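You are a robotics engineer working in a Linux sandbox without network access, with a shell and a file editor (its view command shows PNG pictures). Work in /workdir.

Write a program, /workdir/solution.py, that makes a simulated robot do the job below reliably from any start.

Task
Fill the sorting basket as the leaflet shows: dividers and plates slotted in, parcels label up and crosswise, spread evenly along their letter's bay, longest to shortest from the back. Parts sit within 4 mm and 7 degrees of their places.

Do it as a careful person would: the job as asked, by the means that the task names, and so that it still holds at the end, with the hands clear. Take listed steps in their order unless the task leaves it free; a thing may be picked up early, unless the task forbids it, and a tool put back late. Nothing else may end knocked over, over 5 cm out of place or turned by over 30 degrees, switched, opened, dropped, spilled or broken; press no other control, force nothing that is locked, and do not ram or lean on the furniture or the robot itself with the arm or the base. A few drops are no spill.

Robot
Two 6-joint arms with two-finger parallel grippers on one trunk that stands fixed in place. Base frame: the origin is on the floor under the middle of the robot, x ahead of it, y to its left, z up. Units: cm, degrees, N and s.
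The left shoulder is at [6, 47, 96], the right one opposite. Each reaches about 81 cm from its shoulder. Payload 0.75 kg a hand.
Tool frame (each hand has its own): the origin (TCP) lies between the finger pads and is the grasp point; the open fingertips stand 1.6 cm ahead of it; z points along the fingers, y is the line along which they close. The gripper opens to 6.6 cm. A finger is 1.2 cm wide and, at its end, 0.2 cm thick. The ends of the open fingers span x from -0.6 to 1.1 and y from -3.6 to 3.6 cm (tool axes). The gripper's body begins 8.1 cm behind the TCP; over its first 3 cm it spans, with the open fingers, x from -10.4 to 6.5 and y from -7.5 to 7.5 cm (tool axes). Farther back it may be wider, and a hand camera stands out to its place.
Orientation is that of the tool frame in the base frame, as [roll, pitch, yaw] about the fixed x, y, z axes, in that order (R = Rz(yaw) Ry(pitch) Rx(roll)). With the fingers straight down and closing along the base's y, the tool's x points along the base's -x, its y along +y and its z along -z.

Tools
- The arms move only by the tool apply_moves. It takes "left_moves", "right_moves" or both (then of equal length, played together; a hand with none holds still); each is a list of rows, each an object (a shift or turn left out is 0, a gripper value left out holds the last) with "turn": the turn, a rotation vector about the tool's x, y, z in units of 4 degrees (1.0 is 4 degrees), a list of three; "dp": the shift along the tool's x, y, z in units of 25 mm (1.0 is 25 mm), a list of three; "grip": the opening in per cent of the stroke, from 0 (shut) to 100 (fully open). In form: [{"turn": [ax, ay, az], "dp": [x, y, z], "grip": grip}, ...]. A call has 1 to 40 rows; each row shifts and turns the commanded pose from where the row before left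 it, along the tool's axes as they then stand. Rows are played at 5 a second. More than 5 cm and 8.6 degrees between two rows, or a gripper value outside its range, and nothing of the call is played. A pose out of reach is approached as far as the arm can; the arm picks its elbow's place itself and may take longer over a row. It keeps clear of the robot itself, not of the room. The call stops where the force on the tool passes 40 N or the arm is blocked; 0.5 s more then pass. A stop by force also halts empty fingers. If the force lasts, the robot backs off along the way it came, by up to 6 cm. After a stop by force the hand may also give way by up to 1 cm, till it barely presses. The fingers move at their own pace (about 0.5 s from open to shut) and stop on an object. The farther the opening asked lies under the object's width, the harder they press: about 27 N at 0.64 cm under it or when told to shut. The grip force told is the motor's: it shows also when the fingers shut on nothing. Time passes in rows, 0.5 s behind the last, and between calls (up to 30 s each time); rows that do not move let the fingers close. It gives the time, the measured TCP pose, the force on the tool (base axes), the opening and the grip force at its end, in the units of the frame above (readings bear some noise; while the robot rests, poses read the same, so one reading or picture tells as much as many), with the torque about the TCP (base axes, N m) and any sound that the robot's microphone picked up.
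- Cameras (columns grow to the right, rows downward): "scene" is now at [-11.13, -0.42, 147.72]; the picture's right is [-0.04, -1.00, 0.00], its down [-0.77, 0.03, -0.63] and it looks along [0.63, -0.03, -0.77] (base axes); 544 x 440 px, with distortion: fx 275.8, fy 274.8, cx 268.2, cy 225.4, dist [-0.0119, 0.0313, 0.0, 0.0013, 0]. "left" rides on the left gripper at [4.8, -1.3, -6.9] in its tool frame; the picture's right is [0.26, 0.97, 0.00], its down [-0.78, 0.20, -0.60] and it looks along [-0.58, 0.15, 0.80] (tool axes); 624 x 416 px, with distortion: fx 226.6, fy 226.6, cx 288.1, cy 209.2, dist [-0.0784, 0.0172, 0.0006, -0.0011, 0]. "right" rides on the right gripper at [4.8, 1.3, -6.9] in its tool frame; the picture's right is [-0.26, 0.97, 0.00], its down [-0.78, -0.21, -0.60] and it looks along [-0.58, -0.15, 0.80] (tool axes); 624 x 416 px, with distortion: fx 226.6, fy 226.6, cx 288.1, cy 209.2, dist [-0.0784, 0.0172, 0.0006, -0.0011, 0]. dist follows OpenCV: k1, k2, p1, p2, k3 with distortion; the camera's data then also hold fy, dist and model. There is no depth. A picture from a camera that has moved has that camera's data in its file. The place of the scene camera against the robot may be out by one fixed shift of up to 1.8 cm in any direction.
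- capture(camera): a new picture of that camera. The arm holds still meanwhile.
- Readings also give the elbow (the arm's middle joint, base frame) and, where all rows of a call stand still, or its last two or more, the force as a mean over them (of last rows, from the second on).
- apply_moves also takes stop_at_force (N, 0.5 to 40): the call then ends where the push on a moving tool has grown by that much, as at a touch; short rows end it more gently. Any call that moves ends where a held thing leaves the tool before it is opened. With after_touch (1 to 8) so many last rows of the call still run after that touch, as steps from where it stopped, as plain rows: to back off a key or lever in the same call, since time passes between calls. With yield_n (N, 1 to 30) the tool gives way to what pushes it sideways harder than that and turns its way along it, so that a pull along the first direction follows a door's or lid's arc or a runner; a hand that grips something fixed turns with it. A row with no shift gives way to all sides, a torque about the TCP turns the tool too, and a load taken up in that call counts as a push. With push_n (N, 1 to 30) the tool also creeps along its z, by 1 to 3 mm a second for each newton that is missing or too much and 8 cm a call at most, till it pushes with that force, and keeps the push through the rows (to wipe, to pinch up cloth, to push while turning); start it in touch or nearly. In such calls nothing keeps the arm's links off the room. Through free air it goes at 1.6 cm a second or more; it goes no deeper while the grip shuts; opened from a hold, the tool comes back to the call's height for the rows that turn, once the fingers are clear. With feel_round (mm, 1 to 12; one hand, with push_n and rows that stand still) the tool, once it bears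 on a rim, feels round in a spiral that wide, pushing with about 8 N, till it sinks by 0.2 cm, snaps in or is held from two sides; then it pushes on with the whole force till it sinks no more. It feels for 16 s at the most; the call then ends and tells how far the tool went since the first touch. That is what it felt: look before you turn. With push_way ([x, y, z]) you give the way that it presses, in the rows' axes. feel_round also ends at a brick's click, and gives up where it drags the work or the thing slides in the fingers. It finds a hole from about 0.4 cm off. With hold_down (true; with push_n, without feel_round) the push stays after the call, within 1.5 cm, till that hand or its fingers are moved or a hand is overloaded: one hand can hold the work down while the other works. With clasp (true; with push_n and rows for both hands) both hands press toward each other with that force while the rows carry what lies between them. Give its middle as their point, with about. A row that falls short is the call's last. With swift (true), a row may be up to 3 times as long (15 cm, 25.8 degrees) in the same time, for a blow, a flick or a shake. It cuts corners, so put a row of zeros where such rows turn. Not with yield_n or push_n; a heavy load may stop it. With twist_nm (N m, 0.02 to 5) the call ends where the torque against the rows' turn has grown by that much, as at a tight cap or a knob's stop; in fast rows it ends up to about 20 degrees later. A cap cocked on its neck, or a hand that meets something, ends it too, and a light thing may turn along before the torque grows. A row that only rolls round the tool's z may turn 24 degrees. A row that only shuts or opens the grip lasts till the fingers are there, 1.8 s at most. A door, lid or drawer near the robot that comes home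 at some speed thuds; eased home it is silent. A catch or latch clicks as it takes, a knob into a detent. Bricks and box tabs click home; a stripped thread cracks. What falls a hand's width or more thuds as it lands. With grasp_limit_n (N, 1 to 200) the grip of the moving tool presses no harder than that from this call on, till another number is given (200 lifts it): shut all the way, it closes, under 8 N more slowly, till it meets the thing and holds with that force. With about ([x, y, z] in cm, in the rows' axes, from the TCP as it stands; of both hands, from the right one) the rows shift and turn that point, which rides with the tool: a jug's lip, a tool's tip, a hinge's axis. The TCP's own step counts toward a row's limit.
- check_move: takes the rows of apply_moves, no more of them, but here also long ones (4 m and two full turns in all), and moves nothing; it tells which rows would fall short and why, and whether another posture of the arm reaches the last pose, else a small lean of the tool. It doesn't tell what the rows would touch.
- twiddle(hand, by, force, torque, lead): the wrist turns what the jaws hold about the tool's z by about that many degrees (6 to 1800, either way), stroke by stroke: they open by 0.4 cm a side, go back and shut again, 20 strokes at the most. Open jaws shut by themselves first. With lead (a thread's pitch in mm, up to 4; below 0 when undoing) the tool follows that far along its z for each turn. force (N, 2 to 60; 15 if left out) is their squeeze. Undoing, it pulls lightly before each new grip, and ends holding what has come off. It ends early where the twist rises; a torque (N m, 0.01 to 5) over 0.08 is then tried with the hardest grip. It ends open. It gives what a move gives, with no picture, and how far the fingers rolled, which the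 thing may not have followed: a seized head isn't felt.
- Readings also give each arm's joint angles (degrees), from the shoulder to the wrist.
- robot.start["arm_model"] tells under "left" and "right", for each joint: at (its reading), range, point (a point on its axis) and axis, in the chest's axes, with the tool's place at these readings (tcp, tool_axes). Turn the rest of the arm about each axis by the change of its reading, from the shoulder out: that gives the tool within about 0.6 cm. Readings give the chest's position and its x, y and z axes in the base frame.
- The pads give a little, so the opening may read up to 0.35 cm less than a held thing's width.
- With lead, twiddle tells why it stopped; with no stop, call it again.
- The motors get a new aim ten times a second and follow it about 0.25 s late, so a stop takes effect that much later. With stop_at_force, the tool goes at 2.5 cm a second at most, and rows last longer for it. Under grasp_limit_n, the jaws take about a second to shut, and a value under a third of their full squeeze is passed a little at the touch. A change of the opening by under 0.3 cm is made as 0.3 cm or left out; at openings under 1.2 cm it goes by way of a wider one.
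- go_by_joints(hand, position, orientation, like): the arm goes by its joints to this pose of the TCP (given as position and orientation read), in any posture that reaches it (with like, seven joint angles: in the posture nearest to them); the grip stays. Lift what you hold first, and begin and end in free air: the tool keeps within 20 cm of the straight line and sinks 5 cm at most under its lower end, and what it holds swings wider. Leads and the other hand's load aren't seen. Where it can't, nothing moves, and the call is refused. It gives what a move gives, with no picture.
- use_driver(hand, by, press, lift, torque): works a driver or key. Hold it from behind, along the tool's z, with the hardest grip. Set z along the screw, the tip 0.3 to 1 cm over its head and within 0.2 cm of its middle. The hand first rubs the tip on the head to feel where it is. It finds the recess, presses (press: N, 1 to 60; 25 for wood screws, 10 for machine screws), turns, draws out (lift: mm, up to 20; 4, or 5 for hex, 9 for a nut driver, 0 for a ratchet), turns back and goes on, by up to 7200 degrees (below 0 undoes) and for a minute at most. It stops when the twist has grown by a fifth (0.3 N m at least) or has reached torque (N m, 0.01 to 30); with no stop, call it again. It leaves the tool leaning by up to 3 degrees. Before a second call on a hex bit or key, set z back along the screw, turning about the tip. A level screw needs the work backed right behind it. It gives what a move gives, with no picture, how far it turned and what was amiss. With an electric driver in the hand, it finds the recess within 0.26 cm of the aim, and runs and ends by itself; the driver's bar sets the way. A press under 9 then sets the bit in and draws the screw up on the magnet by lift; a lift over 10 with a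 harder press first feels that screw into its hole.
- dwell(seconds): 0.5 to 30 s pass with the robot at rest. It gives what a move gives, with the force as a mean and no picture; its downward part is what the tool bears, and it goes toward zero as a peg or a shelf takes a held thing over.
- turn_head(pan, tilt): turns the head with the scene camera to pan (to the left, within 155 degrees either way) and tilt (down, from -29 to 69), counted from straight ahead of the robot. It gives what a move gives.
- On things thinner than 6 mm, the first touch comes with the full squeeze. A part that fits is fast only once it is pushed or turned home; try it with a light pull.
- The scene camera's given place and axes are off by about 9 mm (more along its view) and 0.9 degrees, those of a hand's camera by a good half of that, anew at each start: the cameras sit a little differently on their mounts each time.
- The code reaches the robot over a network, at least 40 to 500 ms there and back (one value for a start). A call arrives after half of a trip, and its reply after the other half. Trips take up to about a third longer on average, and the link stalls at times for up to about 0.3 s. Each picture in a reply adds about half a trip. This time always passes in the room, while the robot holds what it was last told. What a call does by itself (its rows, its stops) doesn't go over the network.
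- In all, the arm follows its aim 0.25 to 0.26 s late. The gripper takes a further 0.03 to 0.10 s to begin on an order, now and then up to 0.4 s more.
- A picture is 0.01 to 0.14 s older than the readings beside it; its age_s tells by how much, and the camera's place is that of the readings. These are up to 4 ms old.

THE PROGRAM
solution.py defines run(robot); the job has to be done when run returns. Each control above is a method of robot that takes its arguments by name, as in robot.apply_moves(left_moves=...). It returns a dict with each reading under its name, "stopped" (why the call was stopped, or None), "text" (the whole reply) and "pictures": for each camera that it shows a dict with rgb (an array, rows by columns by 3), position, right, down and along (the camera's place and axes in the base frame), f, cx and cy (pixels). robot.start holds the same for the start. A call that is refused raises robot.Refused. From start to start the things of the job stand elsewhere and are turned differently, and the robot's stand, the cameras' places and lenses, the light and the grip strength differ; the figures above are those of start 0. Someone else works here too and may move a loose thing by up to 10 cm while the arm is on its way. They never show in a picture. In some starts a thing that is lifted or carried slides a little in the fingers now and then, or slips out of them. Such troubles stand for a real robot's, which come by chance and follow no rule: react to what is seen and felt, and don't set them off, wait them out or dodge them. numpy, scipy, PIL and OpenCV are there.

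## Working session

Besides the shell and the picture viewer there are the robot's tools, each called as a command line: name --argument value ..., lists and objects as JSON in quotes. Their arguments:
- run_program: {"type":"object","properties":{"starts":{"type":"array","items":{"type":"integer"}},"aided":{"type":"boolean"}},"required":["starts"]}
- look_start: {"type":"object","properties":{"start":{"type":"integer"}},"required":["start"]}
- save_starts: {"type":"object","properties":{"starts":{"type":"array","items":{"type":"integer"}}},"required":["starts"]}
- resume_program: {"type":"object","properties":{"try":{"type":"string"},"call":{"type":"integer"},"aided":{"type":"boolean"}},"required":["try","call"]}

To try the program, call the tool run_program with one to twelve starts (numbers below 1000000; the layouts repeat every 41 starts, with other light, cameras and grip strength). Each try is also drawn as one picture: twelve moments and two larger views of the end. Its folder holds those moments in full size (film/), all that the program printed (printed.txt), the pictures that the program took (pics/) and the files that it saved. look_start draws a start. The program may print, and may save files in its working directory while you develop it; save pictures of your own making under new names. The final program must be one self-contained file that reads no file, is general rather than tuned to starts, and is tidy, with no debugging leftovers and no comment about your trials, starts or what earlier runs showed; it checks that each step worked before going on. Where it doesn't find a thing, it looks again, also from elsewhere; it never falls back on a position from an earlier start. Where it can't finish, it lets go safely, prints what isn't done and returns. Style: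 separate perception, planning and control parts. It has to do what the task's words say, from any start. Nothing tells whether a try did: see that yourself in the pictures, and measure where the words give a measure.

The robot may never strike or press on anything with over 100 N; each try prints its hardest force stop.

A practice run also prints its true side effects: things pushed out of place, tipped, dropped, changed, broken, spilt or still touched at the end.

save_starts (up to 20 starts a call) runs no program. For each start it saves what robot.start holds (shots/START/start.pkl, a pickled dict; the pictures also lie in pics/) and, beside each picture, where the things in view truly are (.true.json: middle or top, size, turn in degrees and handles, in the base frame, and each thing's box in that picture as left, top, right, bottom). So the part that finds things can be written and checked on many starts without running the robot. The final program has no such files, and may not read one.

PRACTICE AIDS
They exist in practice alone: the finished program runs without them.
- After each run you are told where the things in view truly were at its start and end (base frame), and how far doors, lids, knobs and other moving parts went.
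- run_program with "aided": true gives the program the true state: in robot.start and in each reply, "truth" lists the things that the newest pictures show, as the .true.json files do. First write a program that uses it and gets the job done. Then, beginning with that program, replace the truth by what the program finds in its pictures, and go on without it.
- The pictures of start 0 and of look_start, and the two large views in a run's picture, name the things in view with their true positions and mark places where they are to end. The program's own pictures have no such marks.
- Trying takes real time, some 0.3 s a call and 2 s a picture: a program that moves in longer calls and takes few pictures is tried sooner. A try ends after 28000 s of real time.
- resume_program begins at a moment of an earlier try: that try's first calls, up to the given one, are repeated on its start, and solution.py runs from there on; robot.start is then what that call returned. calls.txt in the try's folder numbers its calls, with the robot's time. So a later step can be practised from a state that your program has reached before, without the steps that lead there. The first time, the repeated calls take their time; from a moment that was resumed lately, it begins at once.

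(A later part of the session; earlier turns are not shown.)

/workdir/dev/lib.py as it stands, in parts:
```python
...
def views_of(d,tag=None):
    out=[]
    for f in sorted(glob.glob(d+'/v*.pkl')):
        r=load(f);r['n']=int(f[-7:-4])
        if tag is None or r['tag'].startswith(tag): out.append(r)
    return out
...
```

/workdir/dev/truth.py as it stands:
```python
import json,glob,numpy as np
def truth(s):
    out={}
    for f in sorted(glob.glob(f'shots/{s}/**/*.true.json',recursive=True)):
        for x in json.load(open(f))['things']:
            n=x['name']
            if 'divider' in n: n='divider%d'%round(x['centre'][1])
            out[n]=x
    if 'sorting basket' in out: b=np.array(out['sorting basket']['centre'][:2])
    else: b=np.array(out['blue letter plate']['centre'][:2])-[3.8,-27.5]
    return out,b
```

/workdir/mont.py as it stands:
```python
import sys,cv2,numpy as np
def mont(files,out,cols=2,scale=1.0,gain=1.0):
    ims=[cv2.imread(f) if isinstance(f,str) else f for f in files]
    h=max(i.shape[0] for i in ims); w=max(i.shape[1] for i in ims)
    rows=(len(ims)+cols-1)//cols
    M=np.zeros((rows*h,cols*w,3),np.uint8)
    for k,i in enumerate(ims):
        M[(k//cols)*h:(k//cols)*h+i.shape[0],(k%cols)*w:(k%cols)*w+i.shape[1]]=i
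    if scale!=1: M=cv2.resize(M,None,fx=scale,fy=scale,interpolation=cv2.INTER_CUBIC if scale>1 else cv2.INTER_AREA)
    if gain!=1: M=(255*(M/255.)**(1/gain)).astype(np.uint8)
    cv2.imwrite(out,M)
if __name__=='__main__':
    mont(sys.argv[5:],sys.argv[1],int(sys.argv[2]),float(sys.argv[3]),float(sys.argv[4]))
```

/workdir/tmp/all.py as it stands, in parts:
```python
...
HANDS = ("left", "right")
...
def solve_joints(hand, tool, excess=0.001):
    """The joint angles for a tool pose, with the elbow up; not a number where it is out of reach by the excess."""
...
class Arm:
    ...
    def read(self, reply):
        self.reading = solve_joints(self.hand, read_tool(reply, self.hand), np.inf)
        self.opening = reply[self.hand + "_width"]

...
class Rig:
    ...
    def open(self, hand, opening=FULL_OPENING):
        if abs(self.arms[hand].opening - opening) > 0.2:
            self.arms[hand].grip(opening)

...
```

```bash
cd /workdir; cat runs/019_start4/log.txt; cat runs/019_start4/calls.txt | tail -12 | cut -c1-250; grep -n "plate A" -A200 runs/019_start26/log.txt | cut -c1-170 | head -150
```

```text
  EXC Trouble('something is in the way of the right arm')
  EXC Traceback (most recent call last):
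  File "solution.py", line 2877, in wrapped
    try: action(*a)
         ~~~~~~^^^^
  File "solution.py", line 2609, in bring_basket_near
    places = working_places(self.world)
  File "solution.py", line 1739, in working_places
    x, y = world.home[:2, 3]
           ^^^^^^^^^^
AttributeError: 'NoneType' object has no attribute 'home'

Traceback (most recent call last):
  File "solution.py", line 2882, in run
    try: experiment(J,S)
         ~~~~~~~~~~^^^^^
  File "solution.py", line 2889, in experiment
    J.attempt(J.bring_basket_near)
    ~~~~~~~~~^^^^^^^^^^^^^^^^^^^^^
  File "solution.py", line 2880, in attempt
    return _f(self,wrapped,*a)
  File "solution.py", line 2584, in attempt
    action(*arguments)
    ~~~~~~^^^^^^^^^^^^
  File "solution.py", line 2877, in wrapped
    try: action(*a)
         ~~~~~~^^^^
  File "solution.py", line 2609, in bring_basket_near
    places = working_places(self.world)
  File "solution.py", line 1739, in working_places
    x, y = world.home[:2, 3]
           ^^^^^^^^^^
AttributeError: 'NoneType' object has no attribute 'home'

end t=83 real 54 call 27 v10 drags 0
17 47.9 s capture
18 52.8 s apply_moves
19 58.4 s apply_moves
20 58.8 s capture
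21 68.2 s apply_moves
22 70.1 s apply_moves
23 70.6 s capture
24 77.9 s apply_moves
25 78.5 s capture
26 82.3 s apply_moves
27 83.4 s apply_moves
28 83.9 s capture
27:plate A t=359 real 400 call 166 v49
28- pick right axis y pad [1.  0.  1.7] lean 30 tip 0 at [ 54.68 -31.17  78.55]
29-  v49 confirm moved 0.02 0 truth-est [-0.04 -0.01 -0.05] yaw -0 tilt 0 (est tilt 0)
30- pass handover to left at [ 33.17   0.   101.  ]
31-  v50 grip unseen truth-est [ 0.11 -0.22 -0.22] yaw 0 tilt 4 (est tilt 0)
32-  v51 offer unseen truth-est [ 0.11 -0.22 -0.22] yaw 0 tilt 4 (est tilt 0)
33- put left axis y pad [-1.07  0.    0.56] lean 40 tip 0 at [55.27  8.09 89.8 ]
34-  v52 grip unseen truth-est [ 0.03 -0.18 -0.16] yaw 0 tilt 3 (est tilt 0)
35-    basket unseen [-10.54   0.6 ] -0.29
36-  v53 offer moved 0.18 4 truth-est [ 0.04 -0.17 -0.06] yaw -0 tilt 3 (est tilt 4)
37-  seated [-0.25  0.2   0.37  0.06 -0.77  0.35] right
38-    basket unseen [-10.5    0.61] -0.31
39:  v56 RESULT plate A +1 [0. 0. 0. 0.] truth-est [ 0.04 -0.06  0.  ] yaw 0 tilt 0 (est tilt 0)
40-plate C t=434 real 496 call 209 v57
41- pick right axis y pad [0.  0.  1.3] lean 20 tip 0 at [ 59.15 -31.13  78.56]
42-  v57 confirm moved 0.01 0 truth-est [ 0.   -0.02 -0.06] yaw 0 tilt 0 (est tilt 0)
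43- put right axis y pad [0.12 0.   1.43] lean 20 tip 0 at [ 55.33 -14.14  89.8 ]
44-  v58 grip unseen truth-est [ 0.02 -0.04 -0.07] yaw 0 tilt 0 (est tilt 0)
45-  v59 offer moved 0.02 1 truth-est [-0.03 -0.01  0.05] yaw 0 tilt 0 (est tilt 0)
46-  seated [-0.08  0.22 -0.01  0.44  0.5  -0.06] left
47-  v61 RESULT plate C +0 [0. 0. 0. 0.] truth-est [0.09 0.01 0.  ] yaw -0 tilt 0 (est tilt 0)
48-plate B t=490 real 566 call 240 v62
49- pick right axis x pad [0.  0.  1.5] lean 40 tip 0 at [ 63.77 -31.1   78.55]
50-  v62 confirm moved 0.09 0 truth-est [-0.03  0.01 -0.05] yaw -0 tilt 0 (est tilt 0)
51- put right axis x pad [ 0.   -0.01  1.58] lean 39 tip 0 at [55.31 -2.99 89.8 ]
52-  v63 grip unseen truth-est [-0.07  0.18  0.03] yaw -0 tilt 1 (est tilt 1)
53-  v64 offer moved 0.03 0 truth-est [-0.02  0.05 -0.1 ] yaw -0 tilt 1 (est tilt 1)
54-  peck failed [-0.02  0.11  1.48  0.69  0.33 -0.01]
55-  v65 offer moved 0.05 1 truth-est [-0.04  0.16  0.02] yaw -1 tilt 1 (est tilt 1)
56-  peck failed [0.02 0.02 1.5  0.78 0.21 0.1 ]
57-  v66 offer moved 0.02 1 truth-est [-0.07  0.18  0.09] yaw -2 tilt 1 (est tilt 1)
58-  peck failed [-0.08 -0.04  1.53  1.11  0.33  0.09]
59-  v67 offer moved 0.04 2 truth-est [-0.11  0.14  0.12] yaw -1 tilt 4 (est tilt 1)
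60-  peck failed [ 0.13  0.09  1.48 -0.24 -0.1   0.11]
61-  v68 offer moved 0.09 3 truth-est [-0.12  0.16  0.11] yaw -2 tilt 6 (est tilt 3)
62-  peck failed [-0.02 -0.1   1.44 -3.28  0.1   0.38]
63-  v69 offer moved 0.02 1 truth-est [-0.08  0.1   0.11] yaw -1 tilt 6 (est tilt 4)
64-  peck failed [ 0.16 -0.08  1.48 -4.19  0.24  0.03]
65-  v70 offer moved 0.08 2 truth-est [-0.01  0.18  0.12] yaw -0 tilt 8 (est tilt 6)
66-  peck failed [-0.23  0.1   1.44 -6.2   0.32  0.3 ]
67-  v71 offer moved 0.12 3 truth-est [-0.05  0.15  0.12] yaw -0 tilt 12 (est tilt 9)
68-  peck failed [-0.01 -0.18  1.39 -9.49  0.04  0.15]
69-  v72 offer moved 0.13 3 truth-est [-0.01  0.17  0.2 ] yaw -0 tilt 16 (est tilt 12)
70-  peck failed [ 0.09  0.39  1.61 -9.7   0.32  0.16]
71-  v73 offer moved 0.08 2 truth-est [-0.08  0.22  0.22] yaw -0 tilt 16 (est tilt 12)
72-  peck failed [-0.22 -0.11  1.37 -9.9   0.27  0.42]
73-  v74 offer moved 0.04 1 truth-est [-0.06  0.23  0.18] yaw -0 tilt 15 (est tilt 11)
74-  peck failed [  0.4   -0.07   1.41 -10.09   0.21   0.61]
75-  v75 offer moved 0.04 0 truth-est [-0.03  0.21  0.13] yaw -0 tilt 14 (est tilt 10)
76-  peck failed [-0.02 -0.14  1.38 -9.9   0.44  0.11]
77-  EXC Trouble('the plate B does not go in')
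78-  TROUBLE t=618 real 733 call 344 v76 NoneType: None
79-
80-  RELOCATE t=622 real 737 call 346 v76
81- put right axis x pad [-0.06  0.09  1.61] lean 44 tip 0 at [55.35 -2.96 89.8 ]
82-  v78 grip unseen truth-est [-0.05  0.25  0.21] yaw -0 tilt 15 (est tilt 10)
83-  v79 offer moved 0.07 1 truth-est [-0.13  0.19  0.15] yaw -1 tilt 16 (est tilt 10)
84-  peck failed [ 0.04  0.25  1.35 -9.75  0.43  0.17]
85-  v80 offer moved 0.07 2 truth-est [-0.04  0.24  0.2 ] yaw -0 tilt 16 (est tilt 11)
86-  peck failed [-0.02  0.08  1.37 -9.57  0.16  0.45]
87-  v81 offer moved 0.12 3 truth-est [-0.08  0.21  0.26] yaw -1 tilt 17 (est tilt 12)
88-  peck failed [-0.03 -0.01  1.34 -9.81  0.3   0.44]
89-  v82 offer moved 0.04 0 truth-est [-0.08  0.2   0.19] yaw -1 tilt 14 (est tilt 9)
90-  peck failed [ 0.09 -0.02  1.34 -9.65  0.54  0.27]
91-  v83 offer moved 0.01 0 truth-est [-0.02  0.25  0.16] yaw -1 tilt 15 (est tilt 10)
92-  peck failed [-0.07 -0.14  1.44 -9.85  0.12  0.15]
93-  v84 offer moved 0.05 1 truth-est [-0.05  0.24  0.16] yaw -0 tilt 16 (est tilt 11)
94-  peck failed [-0.3   0.07  1.55 -9.63  0.58  0.56]
95-  v85 offer moved 0.05 1 truth-est [-0.13  0.27  0.19] yaw -1 tilt 15 (est tilt 10)
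96-  peck failed [ 0.25  0.15  1.61 -9.73  0.31  0.37]
97-  v86 offer unseen truth-est [0.17 0.29 0.19] yaw -0 tilt 6 (est tilt 10)
98-    basket unseen [-10.43   0.66] -0.04
99-  peck failed [-0.   -0.1   1.56 -9.91  0.4   0.45]
100-  v87 offer moved 0.32 11 truth-est [-0.08  0.23  0.21] yaw -0 tilt 4 (est tilt 2)
101-    basket [0.94 0.13 0.12] [-9.49  0.8 ] 0.07
102-  EXC Trouble('the plate B has turned in the fingers')
103-  TROUBLE t=736 real 897 call 431 v88 NoneType: None
104-
105-  RELOCATE t=740 real 902 call 433 v88
106- put right axis x pad [-0.07  0.08  1.62] lean 39 tip 0 at [56.27 -2.79 89.8 ]
107-  v90 grip unseen truth-est [-0.05  0.26  0.09] yaw -0 tilt 13 (est tilt 9)
108-  v91 offer moved 0.04 1 truth-est [-0.08  0.27  0.31] yaw -0 tilt 14 (est tilt 9)
109-  peck failed [ 0.09  0.18  1.36 -8.45  0.1   0.58]
110-  v92 offer moved 0.09 2 truth-est [-0.06  0.21  0.18] yaw 0 tilt 15 (est tilt 11)
111-  peck failed [  0.04   0.02   1.43 -10.05  -0.04   0.28]
112-  v93 offer moved 0.03 1 truth-est [-0.08  0.18  0.23] yaw 0 tilt 14 (est tilt 10)
113-  peck failed [ 0.03  0.14  1.68 -9.67  0.12  0.43]
114-  v94 offer moved 0.05 1 truth-est [-0.02  0.26  0.23] yaw -0 tilt 16 (est tilt 11)
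115-  peck failed [ -0.04   0.     1.33 -10.    -0.02   0.16]
116-  v95 offer moved 0.02 0 truth-est [-0.1   0.25  0.25] yaw 0 tilt 15 (est tilt 10)
117-  peck failed [-0.21  0.06  1.62 -9.62  0.47  0.56]
118-  v96 offer moved 0.02 1 truth-est [-0.11  0.23  0.27] yaw -0 tilt 15 (est tilt 10)
119-  peck failed [ 0.09  0.12  1.82 -9.63  0.3  -0.01]
120-  v97 offer moved 0.10 1 truth-est [-0.1   0.2   0.09] yaw -1 tilt 13 (est tilt 9)
121-  peck failed [-0.08 -0.13  1.49 -9.92  0.06  0.14]
122-  v98 offer moved 0.01 0 truth-est [-0.01  0.12  0.09] yaw -0 tilt 13 (est tilt 10)
123-  peck failed [ 0.1  -0.04  1.59 -9.97  0.3   0.07]
124-  v99 offer moved 0.01 0 truth-est [-0.06  0.18  0.13] yaw -0 tilt 13 (est tilt 10)
125-  peck failed [ 0.19 -0.16  1.52 -9.58  0.11 -0.03]
126-  v100 offer moved 0.17 4 truth-est [-0.07  0.14  0.14] yaw -1 tilt 18 (est tilt 14)
127-  EXC Trouble('the plate B has turned in the fingers')
128-  TROUBLE t=858 real 1068 call 517 v101 NoneType: None
129-
130- put right axis x pad [-0.01  0.1   1.76] lean 46 tip 0 at [56.33 -2.74 89.8 ]
131-  v101 grip unseen truth-est [-0.06  0.15  0.13] yaw -1 tilt 14 (est tilt 10)
132-  v102 offer moved 0.25 5 truth-est [-0.07  0.36  0.72] yaw -2 tilt 14 (est tilt 5)
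133-  peck failed [ 0.16  0.34  1.65 -9.6   0.31 -0.03]
134-  v103 offer moved 0.19 8 truth-est [-0.11  0.12  0.09] yaw -1 tilt 18 (est tilt 17)
135-  peck failed [ 0.17  0.16  1.32 -9.77  0.21 -0.01]
136-  v104 offer moved 0.00 0 truth-est [-0.04  0.14  0.07] yaw -1 tilt 11 (est tilt 9)
137-  peck failed [-0.16  0.06  1.84 -9.71  0.57 -0.01]
138-  v105 offer moved 0.01 0 truth-est [-0.13  0.15  0.08] yaw -1 tilt 12 (est tilt 10)
139-  peck failed [-0.04  0.11  1.79 -9.51  0.73 -0.11]
140-  v106 offer moved 0.01 1 truth-est [-0.12  0.17  0.14] yaw -1 tilt 11 (est tilt 10)
141-  peck failed [ 0.09  0.01  1.47 -9.95  0.01 -0.03]
142-  v107 offer moved 0.04 1 truth-est [-0.09  0.15  0.07] yaw -1 tilt 12 (est tilt 10)
143-  peck failed [ 0.08  0.07  1.43 -9.74  0.31 -0.1 ]
144-  v108 offer moved 0.05 1 truth-est [-0.1   0.21  0.11] yaw 0 tilt 9 (est tilt 8)
145-  peck failed [-0.04 -0.09  1.51 -9.87  0.42  0.07]
146-  v109 offer moved 0.07 1 truth-est [-0.02  0.14  0.12] yaw -0 tilt 12 (est tilt 11)
147-  peck failed [ 0.01 -0.17  1.7  -9.82  0.27  0.1 ]
148-  v110 offer moved 0.03 0 truth-est [-0.06  0.17  0.14] yaw 0 tilt 12 (est tilt 10)
149-  peck failed [-0.28  0.06  1.83 -9.43  0.27 -0.16]
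150-  v111 offer moved 0.02 0 truth-est [-0.03  0.17  0.04] yaw -1 tilt 11 (est tilt 10)
151-  peck failed [ 0.24  0.03  1.49 -9.67  0.49 -0.24]
152-  v112 offer moved 0.01 0 truth-est [-0.07  0.16  0.11] yaw 0 tilt 11 (est tilt 10)
153-  peck failed [ 0.17  0.02  1.27 -9.69 -0.08 -0.08]
154-  v113 offer moved 0.15 4 truth-est [-0.11  0.16  0.08] yaw 0 tilt 8 (est tilt 6)
155-  peck failed [-0.1  -0.1   1.64 -9.71  0.38 -0.19]
156-  EXC Trouble('the plate B does not go in')
157-  TROUBLE t=978 real 1231 call 616 v114 NoneType: None
158-
159-  RELOCATE t=982 real 1235 call 618 v114
160- put right axis x pad [-0.06 -0.02  1.63] lean 48 tip 0 at [56.21 -2.84 89.8 ]
161-  v116 grip unseen truth-est [0.04 0.18 0.03] yaw -0 tilt 8 (est tilt 9)
162-  v117 offer moved 0.15 3 truth-est [-0.11  0.3   0.11] yaw 0 tilt 9 (est tilt 7)
163-  peck failed [ 0.12  0.13  1.61 -9.82  0.44 -0.38]
164-  v118 offer moved 0.11 3 truth-est [-0.16  0.14 -0.01] yaw 0 tilt 7 (est tilt 7)
165-  peck failed [-0.08  0.09  1.53 -9.58  0.12 -0.24]
166-  v119 offer moved 0.14 3 truth-est [-0.11  0.12  0.1 ] yaw -0 tilt 15 (est tilt 13)
167-  peck failed [ 0.04  0.04  1.45 -9.56  0.07 -0.06]
168-  v120 offer moved 0.25 6 truth-est [-0.07  0.19  0.22] yaw -1 tilt 19 (est tilt 15)
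169-  peck failed [ 0.12  0.    1.3  -9.5  -0.01  0.03]
170-  v121 offer moved 0.06 2 truth-est [-0.11  0.24  0.23] yaw -1 tilt 15 (est tilt 11)
171-  peck failed [ 0.14 -0.04  1.31 -9.98 -0.17 -0.05]
172-  v122 offer unseen truth-est [0.14 0.21 0.16] yaw -0 tilt 7 (est tilt 10)
173-    basket [ 0.22  0.04 -0.1 ] [-9.37  0.81] -0.37
174-  peck failed [-0.13 -0.05  1.72 -9.73  0.17  0.04]
175-  v123 offer moved 0.11 2 truth-est [-0.16  0.26  0.12] yaw 0 tilt 10 (est tilt 8)
176-  peck failed [ 0.04 -0.13  1.43 -9.93  0.2   0.18]
```

```bash
cd /workdir && for s in 15 0 22; do echo == $s; grep  "plate A t=" -A200 runs/019_start$s/log.txt | cut -c1-150 | head -70; done
```

```text
== 15
plate A t=316 real 350 call 159 v49
 pick right axis y pad [0.  0.  1.3] lean 50 tip 0 at [ 55.13 -41.63  78.56]
  v49 confirm moved 0.06 0 truth-est [ 0.    0.02 -0.06] yaw 0 tilt 0 (est tilt 0)
 put right axis y pad [0.08 0.   1.26] lean 50 tip 0 at [55.29 -0.93 89.8 ]
  v50 grip unseen truth-est [-0.11  0.02  0.01] yaw -1 tilt 0 (est tilt 0)
    basket unseen [-11.05   2.03] -0.23
  v51 offer moved 0.07 1 truth-est [-0.16  0.05  0.12] yaw -1 tilt 1 (est tilt 1)
  seated [ 0.01  0.12  0.13  0.46  0.71 -0.13] left
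    basket unseen [-11.11   2.11] -0.29
  v54 RESULT plate A +1 [0. 0. 0. 0.] truth-est [0.04 0.01 0.  ] yaw -1 tilt 0 (est tilt 0)
plate C t=362 real 403 call 190 v55
 pick right axis y pad [0.  0.  1.3] lean 0 tip 0 at [ 59.59 -41.63  78.55]
  v55 confirm moved 0.07 0 truth-est [-0.03 -0.03 -0.05] yaw -1 tilt 0 (est tilt 0)
 put right axis y pad [0.  0.  1.4] lean 0 tip 0 at [ 55.11 -23.34  89.8 ]
  v56 grip unseen truth-est [ 0.01  0.08 -0.05] yaw 0 tilt 1 (est tilt 0)
  v57 offer moved 0.06 2 truth-est [ 0.01 -0.01  0.12] yaw 0 tilt 0 (est tilt 2)
  peck failed [ 0.09  0.06  1.43  0.1  -1.72 -0.1 ]
  v58 offer moved 0.17 2 truth-est [ 0.07 -0.06  0.11] yaw -1 tilt 3 (est tilt 1)
  seated [-0.1  -0.05 -0.13  0.19  0.27  0.08] left
  v60 RESULT plate C +0 [0. 0. 0. 0.] truth-est [-0.    0.04  0.  ] yaw 0 tilt 0 (est tilt 0)
plate B t=408 real 467 call 221 v61
 pick right axis y pad [0.  0.  1.3] lean 30 tip 0 at [ 64.21 -41.63  78.55]
  v61 confirm moved 0.12 0 truth-est [-0.01  0.04 -0.05] yaw 0 tilt 0 (est tilt 0)
 put right axis y pad [0.06 0.   1.1 ] lean 30 tip 0 at [ 55.16 -12.16  89.8 ]
  v62 grip unseen truth-est [-0.1   0.07 -0.08] yaw -1 tilt 0 (est tilt 1)
    basket unseen [-11.17   1.96] -0.18
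  v63 offer moved 0.23 0 truth-est [-0.15  0.21  0.17] yaw -1 tilt 1 (est tilt 0)
  peck failed [-0.13  0.08  1.75  0.17  0.91 -0.05]
  v64 offer moved 0.16 0 truth-est [-0.08  0.14 -0.09] yaw -1 tilt 1 (est tilt 0)
  seated [ 0.16  0.06  0.19 -0.11  0.72 -0.42] left
  v66 RESULT plate B +0 [0. 0. 0. 0.] truth-est [0.02 0.02 0.  ] yaw -1 tilt 0 (est tilt 0)
end t=462 real 537 call 256 v67 drags 0
== 0
plate A t=402 real 419 call 197 v63
 pick right axis y pad [1.  0.  0.7] lean 40 tip 0 at [ 60.65 -27.    78.55]
  v63 confirm moved 0.05 0 truth-est [ 0.08 -0.01 -0.05] yaw -0 tilt 0 (est tilt 0)
 pass handover to left at [ 37.   0. 101.]
  v64 grip unseen truth-est [ 0.22 -0.11  0.1 ] yaw 0 tilt 0 (est tilt 0)
  v65 offer moved 0.14 2 truth-est [ 0.1  -0.08  0.03] yaw 1 tilt 0 (est tilt 2)
 put left axis y pad [-1.11  0.    1.62] lean 60 tip 0 at [59.64  9.81 89.8 ]
  v66 grip unseen truth-est [ 0.15 -0.2   0.17] yaw -0 tilt 2 (est tilt 0)
    basket unseen [-12.79  -1.79] 0.03
  v67 offer moved 0.19 2 truth-est [ 0.11 -0.08  0.01] yaw -0 tilt 2 (est tilt 2)
  seated [-0.14  0.14 -0.18  0.07  0.03  0.18] right
    basket unseen [-12.8   -1.83] -0.03
  v70 RESULT plate A +1 [-0.  0.  0.  0.] truth-est [0.14 0.16 0.  ] yaw 0 tilt 0 (est tilt 0)
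plate C t=475 real 506 call 239 v71
slide to [-15.04  -3.84] t=475 real 507 call 239 v71
    basket [ 0.04 -0.03  0.15] [-12.69  -1.92] -0.26
    basket [-0.    0.11 -0.06] [-12.69  -1.81] -0.32
    both [ 0.06 -0.06  0.02] at [-13.98  -3.48   0.6 ] lead [[-0.3, -0.1, -0.6], [-0.7, -0.7, -0.6]] [1.48, 1.4]
    both [ 0.03  0.04 -0.05] at [-14.66  -4.01   0.39] lead [[-0.2, 0.0, -0.6], [-0.8, -0.5, -0.6]] [1.48, 1.4]
    both [ 0.03 -0.05 -0.08] at [-14.74  -4.13   0.16] lead [[-0.3, 0.2, -0.6], [-0.9, -0.4, -0.6]] [1.48, 1.4]
  RELOCATE t=512 real 555 call 267 v79
 pick right axis x pad [-0.   0.   1.5] lean 20 tip 0 at [ 65.18 -27.07  78.54]
  v81 confirm moved 0.03 0 truth-est [ 0.03  0.06 -0.04] yaw -1 tilt 0 (est tilt 0)
 put right axis x pad [0.   0.14 1.59] lean 20 tip 0 at [ 57.4  -14.87  89.8 ]
  v82 grip unseen truth-est [-0.02  0.11  0.04] yaw -1 tilt 3 (est tilt 1)
  v83 offer moved 0.10 2 truth-est [ 0.04  0.01 -0.09] yaw -1 tilt 3 (est tilt 2)
  peck failed [ 0.02  0.06  1.49 -1.81  0.11  0.03]
  v84 offer moved 0.05 1 truth-est [0.01 0.07 0.18] yaw -2 tilt 3 (est tilt 2)
  peck failed [-0.12  0.05  1.69 -1.61  0.09 -0.01]
  v85 offer moved 0.01 0 truth-est [-0.    0.1   0.09] yaw -1 tilt 3 (est tilt 2)
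  seated [0.01 0.06 0.07 0.36 0.46 0.21] left
  v87 RESULT plate C +0 [-0.  0.  0.  0.] truth-est [ 0.06 -0.08  0.  ] yaw -1 tilt 0 (est tilt 0)
plate B t=592 real 656 call 310 v88
 pick right axis x pad [0.  0.  0.3] lean 40 tip 0 at [ 69.71 -27.15  78.55]
  v88 confirm moved 0.04 0 truth-est [ 0.06  0.06 -0.05] yaw -1 tilt 0 (est tilt 0)
 put right axis x pad [0.   0.13 0.3 ] lean 40 tip 0 at [57.53 -3.58 89.8 ]
  v89 grip unseen truth-est [-0.06  0.2  -0.06] yaw -1 tilt 1 (est tilt 1)
  NO WATCH
  v90 grip unseen truth-est [-0.04  0.22 -0.04] yaw -1 tilt 0 (est tilt 1)
  peck failed [-0.02  0.23  2.08  0.2   0.47 -0.14]
  v91 grip unseen truth-est [ 0.02  0.23 -0.08] yaw -1 tilt 1 (est tilt 1)
  peck failed [-0.02  0.06  1.69  0.39  0.33  0.28]
  v92 grip unseen truth-est [-0.03  0.21 -0.06] yaw -0 tilt 1 (est tilt 0)
  peck failed [-0.02  0.05  1.57  0.28  0.32  0.01]
  v93 grip unseen truth-est [-0.04  0.18 -0.07] yaw -1 tilt 1 (est tilt 0)
  peck failed [-0.12 -0.12  1.68  0.28  0.4   0.07]
  v94 grip unseen truth-est [-0.02  0.18 -0.02] yaw -1 tilt 1 (est tilt 0)
  seated [0.14 0.07 0.15 0.35 0.12 0.01] right
  v95 RESULT plate B +0 [0. 0. 0. 0.] truth-est [ 0.01 -0.07  0.  ] yaw -1 tilt 0 (est tilt 0)
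end t=670 real 750 call 374 v96 drags 0
== 22
plate A t=333 real 381 call 156 v49
 pick right axis y pad [1.  0.  0.7] lean 40 tip 0 at [ 59.96 -31.48  78.55]
  v49 confirm moved 0.02 0 truth-est [ 0.05  0.   -0.05] yaw -0 tilt 0 (est tilt 0)
 pass handover to left at [ 36.56   0.   101.  ]
  v50 grip unseen truth-est [-0.05 -0.15  0.04] yaw 1 tilt 1 (est tilt 0)
  v51 offer moved 0.27 12 truth-est [-0.06 -0.29 -0.19] yaw 1 tilt 1 (est tilt 12)
 pass handover to left at [ 36.56   0.   101.  ]
  v52 grip unseen truth-est [ 0.26  0.14 -0.21] yaw 1 tilt 18 (est tilt 30)
  v53 offer unseen truth-est [ 0.26  0.14 -0.21] yaw 1 tilt 18 (est tilt 30)
 put left axis y pad [-1.02  0.    1.82] lean 70 tip 0 at [58.72  8.23 89.8 ]
  v54 grip unseen truth-est [-0.06 -0.25 -0.11] yaw -1 tilt 11 (est tilt 0)
    basket unseen [-12.71   1.11] -0.18
  v55 offer moved 0.32 10 truth-est [ 0.19  0.03 -0.14] yaw 0 tilt 11 (est tilt 9)
  seated [-0.25  0.15  0.17  0.19 -0.4   0.25] right
    basket unseen [-12.72   1.07] -0.25
  v58 RESULT plate A +1 [0. 0. 0. 0.] truth-est [0.07 0.1  0.  ] yaw 0 tilt 0 (est tilt 0)
plate C t=431 real 496 call 209 v59
 pick right axis x pad [0.  0.  1.5] lean 30 tip 0 at [ 64.44 -31.46  78.55]
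  v59 confirm moved 0.07 0 truth-est [-0.03 -0.03 -0.05] yaw -1 tilt 0 (est tilt 0)
 put right axis x pad [0.   0.09 1.48] lean 30 tip 0 at [ 58.6 -14.2  89.8]
  v60 grip unseen truth-est [-0.09 -0.1   0.01] yaw -1 tilt 0 (est tilt 0)
    basket unseen [-12.65   1.08] -0.43
  v61 offer moved 0.16 3 truth-est [ 0.13 -0.26 -0.28] yaw -2 tilt 0 (est tilt 3)
  peck failed [-0.02  0.09  1.52 -2.52  0.25  0.04]
  v62 offer moved 0.05 1 truth-est [ 0.03 -0.02  0.04] yaw -2 tilt 0 (est tilt 2)
  peck failed [-0.18  0.06  1.55 -1.57  0.1   0.48]
  v63 offer moved 0.01 0 truth-est [ 0.04 -0.08  0.06] yaw -3 tilt 0 (est tilt 2)
  peck failed [ 0.06  0.07  1.52 -1.65  0.42 -0.12]
  v64 offer moved 0.02 1 truth-est [ 0.02 -0.09  0.08] yaw -3 tilt 1 (est tilt 3)
  seated [-0.01 -0.02  0.06  0.57 -0.25  0.89] left
    basket unseen [-12.64   1.1 ] -0.48
  v67 RESULT plate C +1 [0. 0. 0. 0.] truth-est [-0.01 -0.01  0.  ] yaw -0 tilt 0 (est tilt 0)
plate B t=499 real 593 call 260 v68
 pick right axis x pad [0.  0.  1.5] lean 50 tip 0 at [ 69.06 -31.53  78.55]
  v68 confirm moved 0.12 0 truth-est [ 0.04 -0.01 -0.04] yaw 0 tilt 0 (est tilt 0)
 put right axis x pad [0.   0.17 1.48] lean 50 tip 0 at [58.69 -3.08 89.8 ]
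  v69 grip unseen truth-est [ 0.01 -0.13  0.01] yaw 0 tilt 1 (est tilt 1)
    basket unseen [-12.67   1.07] -0.59
  v70 offer unseen truth-est [-0.05 -0.14 -0.17] yaw -1 tilt 0 (est tilt 0)
  seated [-0.04  0.07  0.02  0.65  0.02  0.01] left
    basket unseen [-12.64   1.09] -0.49
  v73 RESULT plate B +1 [0. 0. 0. 0.] truth-est [0.05 0.08 0.  ] yaw -1 tilt 0 (est tilt 0)
end t=551 real 653 call 289 v74 drags 0
```

```bash
cd /workdir && grep  "plate A t=" -A200 runs/019_start10/log.txt | cut -c1-150 | head -125
```

```text
plate A t=1076 real 1030 call 502 v143
 pick right axis y pad [1.  0.  1.7] lean 30 tip 0 at [ 60.84 -20.65  78.55]
  v143 confirm moved 0.11 0 truth-est [-0.12  0.07 -0.06] yaw -1 tilt 0 (est tilt 0)
 pass handover to left at [ 37.  -6. 101.]
  v144 grip unseen truth-est [-0.35 -0.07  0.14] yaw -0 tilt 2 (est tilt 1)
  v145 offer moved 0.25 1 truth-est [-0.19  0.12  0.12] yaw -1 tilt 2 (est tilt 1)
 put left axis y pad [-1.01  0.    0.69] lean 40 tip 0 at [59.47 17.08 89.8 ]
  v146 grip unseen truth-est [-0.09  0.16  0.25] yaw -0 tilt 3 (est tilt 0)
    basket unseen [-11.73  -1.57] 1.24
  v147 offer unseen truth-est [-0.09  0.2   0.41] yaw 0 tilt 2 (est tilt 0)
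    basket [-0.08 -0.19 -0.02] [-11.81  -1.77] 1.22
  peck failed [-0.1   0.01  1.31  0.03 -0.08 -0.14]
  v148 offer moved 0.24 1 truth-est [-0.07  0.02  0.13] yaw 1 tilt 2 (est tilt 1)
  seated [ 0.05  0.02  0.01  0.2  -0.71 -0.11] right
    basket unseen [-11.8  -1.8] 1.23
  v151 RESULT plate A +1 [0. 0. 0. 0.] truth-est [ 0.05 -0.03  0.  ] yaw -0 tilt 0 (est tilt 0)
plate C t=1171 real 1135 call 560 v152
slide to [-14.93  -4.26] t=1171 real 1138 call 560 v152
    basket [-0.01  0.03  0.06] [-11.9   -1.71] 1.18
    basket [ 0.08  0.13 -0.08] [-11.83  -1.58] 1.10
    both [-0.01 -0.17 -0.32] at [-13.45  -3.61   0.58] lead [[-0.5, -0.2, -0.4], [-0.7, -0.3, -0.5]] [1.47, 1.43]
    both [ 0.08 -0.    0.01] at [-14.48  -4.33  -0.06] lead [[-0.5, 0.2, -0.4], [-0.6, -0.0, -0.4]] [1.47, 1.45]
    both [ 0.06  0.01 -0.03] at [-14.73  -4.37  -0.77] lead [[-0.7, 0.3, -0.2], [-0.5, 0.2, -0.3]] [1.47, 1.45]
    both [ 0.01 -0.    0.03] at [-15.07  -4.23  -0.67] lead [[-0.7, 0.4, -0.2], [-0.2, 0.2, -0.3]] [1.47, 1.47]
  RELOCATE t=1214 real 1187 call 593 v162
 pick right axis x pad [0.  0.  1.5] lean 30 tip 0 at [ 65.38 -20.51  78.55]
  v164 confirm moved 0.04 0 truth-est [-0.1   0.03 -0.05] yaw -1 tilt 0 (est tilt 0)
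 put right axis x pad [ 0.   -0.03  1.4 ] lean 30 tip 0 at [56.66 -8.71 89.8 ]
  v165 grip unseen truth-est [-0.24 -0.02 -0.06] yaw -2 tilt 2 (est tilt 0)
    basket unseen [-15.06  -4.54] -0.62
  v166 offer moved 0.13 2 truth-est [-0.13  0.03  0.06] yaw -1 tilt 2 (est tilt 3)
  peck failed [-0.06  0.1   1.75 -1.97  0.08  0.1 ]
  v167 offer moved 0.07 1 truth-est [ 0.   -0.03 -0.02] yaw -2 tilt 2 (est tilt 3)
  peck failed [ 0.23  0.1   1.67 -2.13 -0.27 -0.21]
  v168 offer moved 0.04 1 truth-est [-0.05 -0.13  0.01] yaw -2 tilt 2 (est tilt 2)
  peck failed [-0.05 -0.03  1.93 -2.15  0.2   0.  ]
  v169 offer moved 0.03 1 truth-est [ 0.   -0.08  0.01] yaw -2 tilt 2 (est tilt 2)
  peck failed [ 0.01 -0.11  1.57 -1.23 -0.17 -0.04]
  v170 offer moved 0.07 1 truth-est [ 0.02 -0.1  -0.03] yaw -2 tilt 2 (est tilt 1)
  peck failed [-0.01  0.11  1.59 -0.76 -0.02 -0.15]
  v171 offer moved 0.04 1 truth-est [ 0.02 -0.12 -0.05] yaw -2 tilt 2 (est tilt 1)
  seated [-0.14 -0.15  0.29  0.7  -0.25  1.11] left
    basket unseen [-14.98  -4.59] -0.54
  v174 RESULT plate C +1 [0. 0. 0. 0.] truth-est [-0.06  0.04  0.  ] yaw 1 tilt 0 (est tilt 0)
plate B t=1338 real 1327 call 676 v175
slide to [-16.93  -4.29] t=1338 real 1330 call 676 v175
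    basket [-0.02  0.05  0.01] [-14.98  -4.54] -0.53
    basket [ 0.04  0.15 -0.06] [-14.94  -4.39] -0.59
    both [ 0.27 -0.21 -0.43] at [-15.57  -4.16  -0.6 ] lead [[-0.8, 0.2, -0.1], [-0.6, -0.1, -0.4]] [1.47, 1.47]
    both [ 0.02 -0.02  0.02] at [-16.81  -3.98   0.24] lead [[-0.5, 0.2, -0.1], [-0.4, -0.1, -0.3]] [1.47, 1.47]
  RELOCATE t=1378 real 1368 call 703 v181
    basket [ 0.01 -0.17  0.23] [-16.73  -4.44] 0.46
 pick right axis x pad [-0.   0.   1.5] lean 60 tip 0 at [ 69.94 -20.44  78.56]
  v183 confirm moved 0.14 0 truth-est [ 0.01  0.09 -0.04] yaw -0 tilt 0 (est tilt 0)
 put right axis x pad [ 0.   -0.63  0.68] lean 58 tip 0 at [54.91  2.85 89.8 ]
  v184 grip unseen truth-est [ 0.01 -0.09 -0.06] yaw -2 tilt 13 (est tilt 0)
    basket unseen [-16.73  -4.44] 0.46
  v185 offer moved 0.18 11 truth-est [-0.01 -0.03 -0.09] yaw 1 tilt 12 (est tilt 10)
    basket unseen [-16.73  -4.44] 0.46
  peck failed [-0.14  0.11  1.73 10.4   0.15  0.7 ]
  v186 offer moved 0.08 2 truth-est [-0.06 -0.04 -0.16] yaw 3 tilt 11 (est tilt 11)
  peck failed [ 0.13  0.18  1.63 10.45 -0.05  0.62]
  v187 offer moved 0.11 1 truth-est [ 0.01  0.05 -0.14] yaw 4 tilt 10 (est tilt 10)
    basket unseen [-16.77  -4.33] 0.32
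  peck failed [ 0.22  0.15  1.76 10.69 -0.04  0.61]
  v188 offer moved 0.04 1 truth-est [ 0.05  0.05 -0.16] yaw 4 tilt 11 (est tilt 11)
  peck failed [ 0.09  0.1   1.71 10.06  0.96  0.35]
  v189 offer moved 0.11 1 truth-est [-0.04 -0.04 -0.05] yaw 4 tilt 10 (est tilt 11)
  peck failed [ 0.09  0.31  1.59 10.8   0.8   0.02]
  v190 offer moved 0.16 3 truth-est [ 0.04  0.07 -0.15] yaw 4 tilt 6 (est tilt 7)
  peck failed [ 0.11 -0.04  1.7   9.35  1.09  0.21]
  v191 offer moved 0.04 1 truth-est [ 0.06  0.06 -0.13] yaw 3 tilt 8 (est tilt 9)
  peck failed [-0.01  0.1   1.68  9.1   1.12 -0.08]
  v192 offer moved 0.07 1 truth-est [ 0.05  0.07 -0.17] yaw 3 tilt 6 (est tilt 8)
    basket unseen [-16.56  -4.34] 0.70
  peck failed [-0.24 -0.04  1.81  8.46  0.97  0.55]
  v193 offer moved 0.06 1 truth-est [ 0.04  0.03 -0.18] yaw 3 tilt 6 (est tilt 9)
  peck failed [0.09 0.01 1.64 8.46 1.15 0.16]
  v194 offer moved 0.06 1 truth-est [ 0.07  0.06 -0.14] yaw 3 tilt 6 (est tilt 8)
    basket unseen [-16.48  -4.33] 0.65
  peck failed [-0.06  0.02  1.77  8.21  1.46  0.04]
  v195 offer moved 0.02 1 truth-est [ 0.05  0.06 -0.23] yaw 3 tilt 5 (est tilt 8)
  peck failed [ 0.06 -0.05  1.86  7.24  0.59  0.24]
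  v196 offer moved 0.09 3 truth-est [ 0.07  0.06 -0.23] yaw 3 tilt 2 (est tilt 5)
  peck failed [-0.21 -0.11  1.88  4.93  0.85  0.39]
  EXC Trouble('the plate B does not go in')
  TROUBLE t=1546 real 1543 call 838 v197 NoneType: None

 put right axis x pad [-0.19 -0.42  0.45] lean 58 tip 0 at [55.21  3.25 89.8 ]
  EXC Trouble('something is in the way of the right arm')
  TROUBLE t=1559 real 1555 call 844 v197 NoneType: None

  RELOCATE t=1560 real 1556 call 845 v197
 put right axis x pad [-0.19 -0.42  0.45] lean 58 tip 0 at [55.11  3.03 89.8 ]
  v199 grip unseen truth-est [-0.    0.11 -0.41] yaw 3 tilt 2 (est tilt 3)
    basket unseen [-16.53  -4.32] 0.74
  v200 offer unseen truth-est [ 0.03  0.09 -0.27] yaw 2 tilt 2 (est tilt 3)
  peck failed [-0.03  0.02  1.86  4.39  0.46  0.37]
  v201 offer unseen truth-est [-0.03  0.1  -0.22] yaw 3 tilt 3 (est tilt 4)
  peck failed [0.04 0.15 1.65 4.56 0.53 0.19]
  v202 offer unseen truth-est [-0.09  0.13 -0.24] yaw 2 tilt 4 (est tilt 4)
  peck failed [-0.09 -0.09  1.84  4.29  0.42 -0.12]
  v203 offer unseen truth-est [ 0.02  0.11 -0.19] yaw 2 tilt 4 (est tilt 4)
  peck failed [0.   0.01 1.88 4.58 0.43 0.27]
  v204 offer unseen truth-est [ 0.    0.06 -0.1 ] yaw 2 tilt 4 (est tilt 4)
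  peck failed [0.11 0.1  1.85 4.77 0.39 0.17]
  v205 offer unseen truth-est [ 0.06  0.13 -0.2 ] yaw 2 tilt 3 (est tilt 4)
  peck failed [ 0.07 -0.05  1.82  4.9   0.61  0.06]
  v206 offer unseen truth-est [-0.03  0.11 -0.14] yaw 2 tilt 3 (est tilt 4)
  peck failed [-0.18  0.06  1.81  4.28  0.75  0.01]
  v207 offer unseen truth-est [ 0.02  0.13 -0.22] yaw 2 tilt 3 (est tilt 4)
  peck failed [-0.02 -0.18  1.82  4.78  0.82  0.27]
  v208 offer unseen truth-est [-0.05  0.08 -0.13] yaw 2 tilt 3 (est tilt 4)
  peck failed [ 0.24 -0.06  1.82  4.52  0.69  0.21]
  v209 offer unseen truth-est [ 0.05  0.12 -0.19] yaw 2 tilt 3 (est tilt 4)
  peck failed [-0.1   0.44  1.82  4.45  0.55 -0.  ]
  v210 offer unseen truth-est [-0.05  0.13 -0.19] yaw 2 tilt 3 (est tilt 4)
  peck failed [-0.34 -0.09  1.86  4.87  0.5   0.21]
  v211 offer unseen truth-est [ 0.04  0.1  -0.19] yaw 2 tilt 3 (est tilt 4)
  peck failed [ 0.11 -0.17  1.84  4.75  0.33  0.  ]
  EXC Trouble('the plate B does not go in')
  TROUBLE t=1692 real 1693 call 941 v212 NoneType: None

  RELOCATE t=1695 real 1696 call 943 v212
 put right axis x pad [-0.19 -0.42  0.45] lean 58 tip 0 at [55.19  3.13 89.8 ]
```

```bash
cd /workdir && head -75 runs/019_start10/log.txt | cut -c1-190; cat tmp/v.py
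```

```text
home [56.55  6.9 ] 0.9853025793806542 t=105 real 69 call 35 v14
survey t=144 real 205 call 58 v25 missing ['left divider', 'right divider']
  SEARCH left divider [74.34  7.21 75.8 ] t=144 real 205 call 58 v25
  SEARCHED [ 55.64 -34.52  79.69   0.04  -0.01   0.93] truth-est [0.42 0.2  0.01] yaw 0 tilt 0 (est tilt 0) t=408 real 391 call 141 v61
  SEARCH right divider [74.34  7.21 75.8 ] t=408 real 391 call 141 v61
  SEARCHED [ 54.78 -29.32  79.7    0.01   0.04   1.14] truth-est [ 1.19  0.21 -0.  ] yaw -0 tilt 0 (est tilt 0) t=659 real 587 call 233 v101
slide to [-12.96  -2.22] t=659 real 587 call 233 v101
    basket [-0.03  0.05  0.01] [-0.03  0.05] 0.01
    basket [ 0.11  0.06 -0.04] [0.07 0.11] -0.02
    both [ 0.09 -0.1  -0.22] at [-9.11 -2.07 -0.22] lead [[-0.8, 0.0, -0.5], [-1.0, -0.0, -0.4]] [1.41, 1.45]
    both [ 0.3   0.01 -0.02] at [-11.73  -2.    -0.  ] lead [[-0.6, 0.1, -0.2], [-0.8, -0.1, -0.2]] [1.43, 1.47]
    both [-0.04 -0.01 -0.03] at [-12.76  -1.97   0.14] lead [[-0.5, 0.1, -0.2], [-0.7, -0.1, -0.2]] [1.45, 1.47]
  RELOCATE t=705 real 641 call 263 v109
left divider t=758 real 678 call 281 v117
 pick right axis y pad [-2.   0.   1.9] lean 10 tip 0 at [ 55.64 -34.52  79.69]
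  v117 confirm moved 0.05 0 truth-est [0.41 0.15 0.01] yaw 0 tilt 0 (est tilt 0)
 put right axis y pad [-1.98  0.    1.98] lean 10 tip 0 at [43.83 -1.   80.1 ]
  v118 grip unseen truth-est [ 0.18 -0.19  0.24] yaw -0 tilt 1 (est tilt 0)
  v119 grip unseen truth-est [ 0.27 -0.12  0.22] yaw 1 tilt 1 (est tilt 1)
  seated [ 0.07  0.15  0.08  0.26 -0.03  0.16] right
  v120 RESULT left divider +0 [  0.   -11.14   0.     0.  ] truth-est [ 0.26 -0.06 -0.  ] yaw -0 tilt 0 (est tilt 0)
 pick left axis y pad [-2.   0.   1.9] lean 20 tip 0 at [43.92 -0.76 80.1 ]
  v121 confirm moved 0.10 0 truth-est [ 0.21  0.03 -0.  ] yaw 0 tilt 0 (est tilt 0)
 put left axis y pad [-2.05  0.    1.7 ] lean 20 tip 0 at [43.76 10.26 80.1 ]
  v122 grip unseen truth-est [ 0.15 -0.02 -0.12] yaw 0 tilt 1 (est tilt 1)
  v123 grip unseen truth-est [ 0.11 -0.06 -0.07] yaw 0 tilt 0 (est tilt 0)
  seated [-0.14 -0.01  0.12 -0.02 -0.27 -0.14] left
  v124 RESULT left divider +0 [ 0. -0.  0.  0.] truth-est [ 0.01 -0.   -0.  ] yaw -0 tilt 0 (est tilt 0)
right divider t=864 real 782 call 351 v125
 pick right axis y pad [-2.   0.   1.9] lean 10 tip 0 at [ 54.78 -29.32  79.7 ]
  v125 confirm moved 0.19 0 truth-est [ 1.19  0.01 -0.  ] yaw 0 tilt 0 (est tilt 0)
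 put right axis y pad [-1.98  0.    1.9 ] lean 10 tip 0 at [43.98 -0.85 80.1 ]
  v126 grip unseen truth-est [  0.25  10.81 -13.28] yaw -0 tilt 0 (est tilt 1)
  v127 grip unseen truth-est [-0.37 11.09 -6.57] yaw -0 tilt 0 (est tilt 0)
  peck failed [ 0.19  0.31  5.93  0.86 -0.02 -0.17]
  v128 grip unseen truth-est [-0.33 10.77 -6.73] yaw 1 tilt 0 (est tilt 1)
    basket [ 0.23 -0.02  0.57] [-12.41  -2.12] 0.62
  peck failed [ 0.46  0.31  6.31  0.93 -0.59 -0.02]
  v129 grip unseen truth-est [-0.53 10.77 -6.72] yaw 0 tilt 0 (est tilt 1)
  peck failed [ 0.33  0.29  5.97  0.46 -0.07 -0.08]
  v130 grip unseen truth-est [-0.64 10.74 -7.03] yaw 0 tilt 0 (est tilt 1)
  peck failed [ 0.35  0.2   5.85  0.64 -0.57  0.02]
  v131 grip unseen truth-est [-0.67 10.79 -6.7 ] yaw 0 tilt 0 (est tilt 1)
  peck failed [ 0.29  0.19  6.01  0.65 -0.08 -0.08]
  v132 grip unseen truth-est [-0.47 10.87 -6.77] yaw 0 tilt 0 (est tilt 1)
  peck failed [ 0.35  0.13  5.88  0.55 -0.26 -0.19]
  v133 grip unseen truth-est [-0.53 10.8  -6.95] yaw 0 tilt 0 (est tilt 1)
  peck failed [ 0.27  0.15  6.12  0.65 -0.3   0.32]
  v134 grip unseen truth-est [-0.47 11.03 -6.87] yaw 0 tilt 0 (est tilt 1)
    basket [0.16 0.02 0.32] [-12.27  -2.14] 0.94
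  peck failed [ 0.25  0.04  5.95  0.45 -0.3  -0.02]
  v135 grip unseen truth-est [-0.64 11.21 -6.85] yaw 0 tilt 0 (est tilt 1)
    basket [0.14 0.16 0.1 ] [-12.14  -1.98] 1.04
  peck failed [ 0.28  0.03  5.75  0.55 -0.22 -0.1 ]
  v136 grip unseen truth-est [-0.59 11.16 -6.79] yaw -0 tilt 0 (est tilt 0)
  peck failed [ 0.22  0.    5.83  0.45 -0.15  0.31]
  v137 grip unseen truth-est [-0.58 11.17 -6.62] yaw -1 tilt 0 (est tilt 0)
  STOP 477 stopped in row 8 (right hand): the force on the tool passed its limit at 42 N (the readings are from after the stop); the commanded pose is now the measured one
  EXC Trouble('a move was stopped: stopped in row 8 (right hand): the force on the tool passed its limit at 42 N (the readings are from after the stop); the commanded pose is now the measure
  TROUBLE t=1026 real 971 call 477 v138 NoneType: None

  RELOCATE t=1030 real 976 call 479 v138
 put right axis y pad [-1.98  0.    1.9 ] lean 10 tip 0 at [44.83 -0.41 80.1 ]
  v140 grip unseen truth-est [  0.91  11.04 -11.49] yaw -1 tilt 0 (est tilt 2)
  v141 grip unseen truth-est [-0.13 10.95 -6.81] yaw -0 tilt 0 (est tilt 2)
    basket [ 0.24 -0.06 -0.1 ] [-11.78  -1.67] 1.21
  seated [-0.67  0.02  0.72 -0.19  0.74 -0.05] right
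  v142 RESULT right divider +0 [0. 0. 0. 0.] truth-est [-0.55 11.03 -0.  ] yaw -0 tilt 0 (est tilt 0)
plate A t=1076 real 1030 call 502 v143
 pick right axis y pad [1.  0.  1.7] lean 30 tip 0 at [ 60.84 -20.65  78.55]
  v143 confirm moved 0.11 0 truth-est [-0.12  0.07 -0.06] yaw -1 tilt 0 (est tilt 0)
 pass handover to left at [ 37.  -6. 101.]
  v144 grip unseen truth-est [-0.35 -0.07  0.14] yaw -0 tilt 2 (est tilt 1)
  v145 offer moved 0.25 1 truth-est [-0.19  0.12  0.12] yaw -1 tilt 2 (est tilt 1)
 put left axis y pad [-1.01  0.    0.69] lean 40 tip 0 at [59.47 17.08 89.8 ]
exec(open('/workdir/dev/lib.py').read())
ims=[]
for a in sys.argv[1:]:
    d,n=a.split(':');r=rec(d,int(n));v,w=state(r);h=held_of(r) if any(r['held'].values()) else None
    im=overlay(v,w,1.6,[(h[1],h[2])] if h else []);cv2.putText(im,a,(5,15),0,.5,(0,0,255),1);ims.append(im)
tile(ims,2 if len(ims)<5 else 3)
```

```bash
cd /workdir && cat > tmp/q.py <<'E'
exec(open('/workdir/dev/lib.py').read())
for r in views_of('/workdir/runs/019_start4'):
    if 'tools' in r:
        print(r['n'],r['cam'],r['call'],[(h,r['tools'][h][:3,3],solve_joints(h,r['tools'][h],np.inf)) for h in HANDS if h==r['cam'] or r['cam']=='scene'])
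E
python3 tmp/q.py; ls runs/019_start4 runs/019_start4/film; cat runs/019_start4/calls.txt | head -30
```

```text
0 left 4 [('left', array([54.92,  8.8 , 96.55]), array([ 36.05,  38.06,  55.05,   6.92,  60.5 , 154.13]))]
1 left 7 [('left', array([57.9 , 10.79, 96.81]), array([  39.56,   49.19,   33.49,  -15.29,   77.4 , -138.75]))]
2 left 9 [('left', array([52.93,  7.88, 96.63]), array([  40.17,   26.66,   80.67,   -2.18,   29.51, -133.32]))]
3 left 11 [('left', array([54.34, 15.08, 97.93]), array([27.3 , 44.34, 39.04, 18.07, 88.92, -4.79]))]
4 left 13 [('left', array([50.14,  2.17, 97.51]), array([42.45, 42.06, 45.86, 10.24, 67.41, 66.48]))]
5 left 15 [('left', array([46.76, 12.56, 97.86]), array([ 36.8 ,  11.85, 102.29,  23.97,  22.89,  73.31]))]
6 left 17 [('left', array([47.16, 11.97, 97.93]), array([ 47.61,  14.61,  98.39, -40.89,  31.22, 161.23]))]
7 right 20 [('right', array([56.46, -5.19, 96.48]), array([ 38.06,  49.76,  33.7 ,   5.55,  69.9 , 157.27]))]
8 right 23 [('right', array([ 56.58,  -1.07, 101.15]), array([  42.45,   47.98,   32.26,   -0.84,   61.1 , -165.26]))]
9 right 25 [('right', array([ 59.06, -20.84,  98.43]), array([ 17.14,  41.13,  47.16,  28.47,  79.36, -19.39]))]
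10 scene 28 [('left', array([ 30.91,  45.98, 107.88]), array([  2.11, -20.71, 107.48,   0.28,  93.18,   2.69])), ('right', array([ 44.15,   1.23, 100.36]), array([ 55.82,  40.48,  43.07, -13.44,  74.18,  -2.27]))]
runs/019_start4:
calls.txt
film
film.png
log.txt
pics
printed.txt
solution.py
v000.pkl
v001.pkl
v002.pkl
v003.pkl
v004.pkl
v005.pkl
v006.pkl
v007.pkl
v008.pkl
v009.pkl
v010.pkl

runs/019_start4/film:
00_0s.png
01_8s.png
02_13s.png
03_29s.png
04_35s.png
05_44s.png
06_53s.png
07_58s.png
08_68s.png
09_83s.png
10_84s.png
11_84s.png
1 3.2 s apply_moves
2 8.2 s apply_moves
3 13.2 s apply_moves
4 13.7 s capture
5 23.1 s apply_moves
6 25.2 s apply_moves
7 25.7 s capture
8 29.3 s apply_moves
9 29.7 s capture
10 35.5 s apply_moves
11 35.9 s capture
12 39.5 s apply_moves
13 40.0 s capture
14 43.9 s apply_moves
15 44.3 s capture
16 47.4 s apply_moves
17 47.9 s capture
18 52.8 s apply_moves
19 58.4 s apply_moves
20 58.8 s capture
21 68.2 s apply_moves
22 70.1 s apply_moves
23 70.6 s capture
24 77.9 s apply_moves
25 78.5 s capture
26 82.3 s apply_moves
27 83.4 s apply_moves
28 83.9 s capture
```

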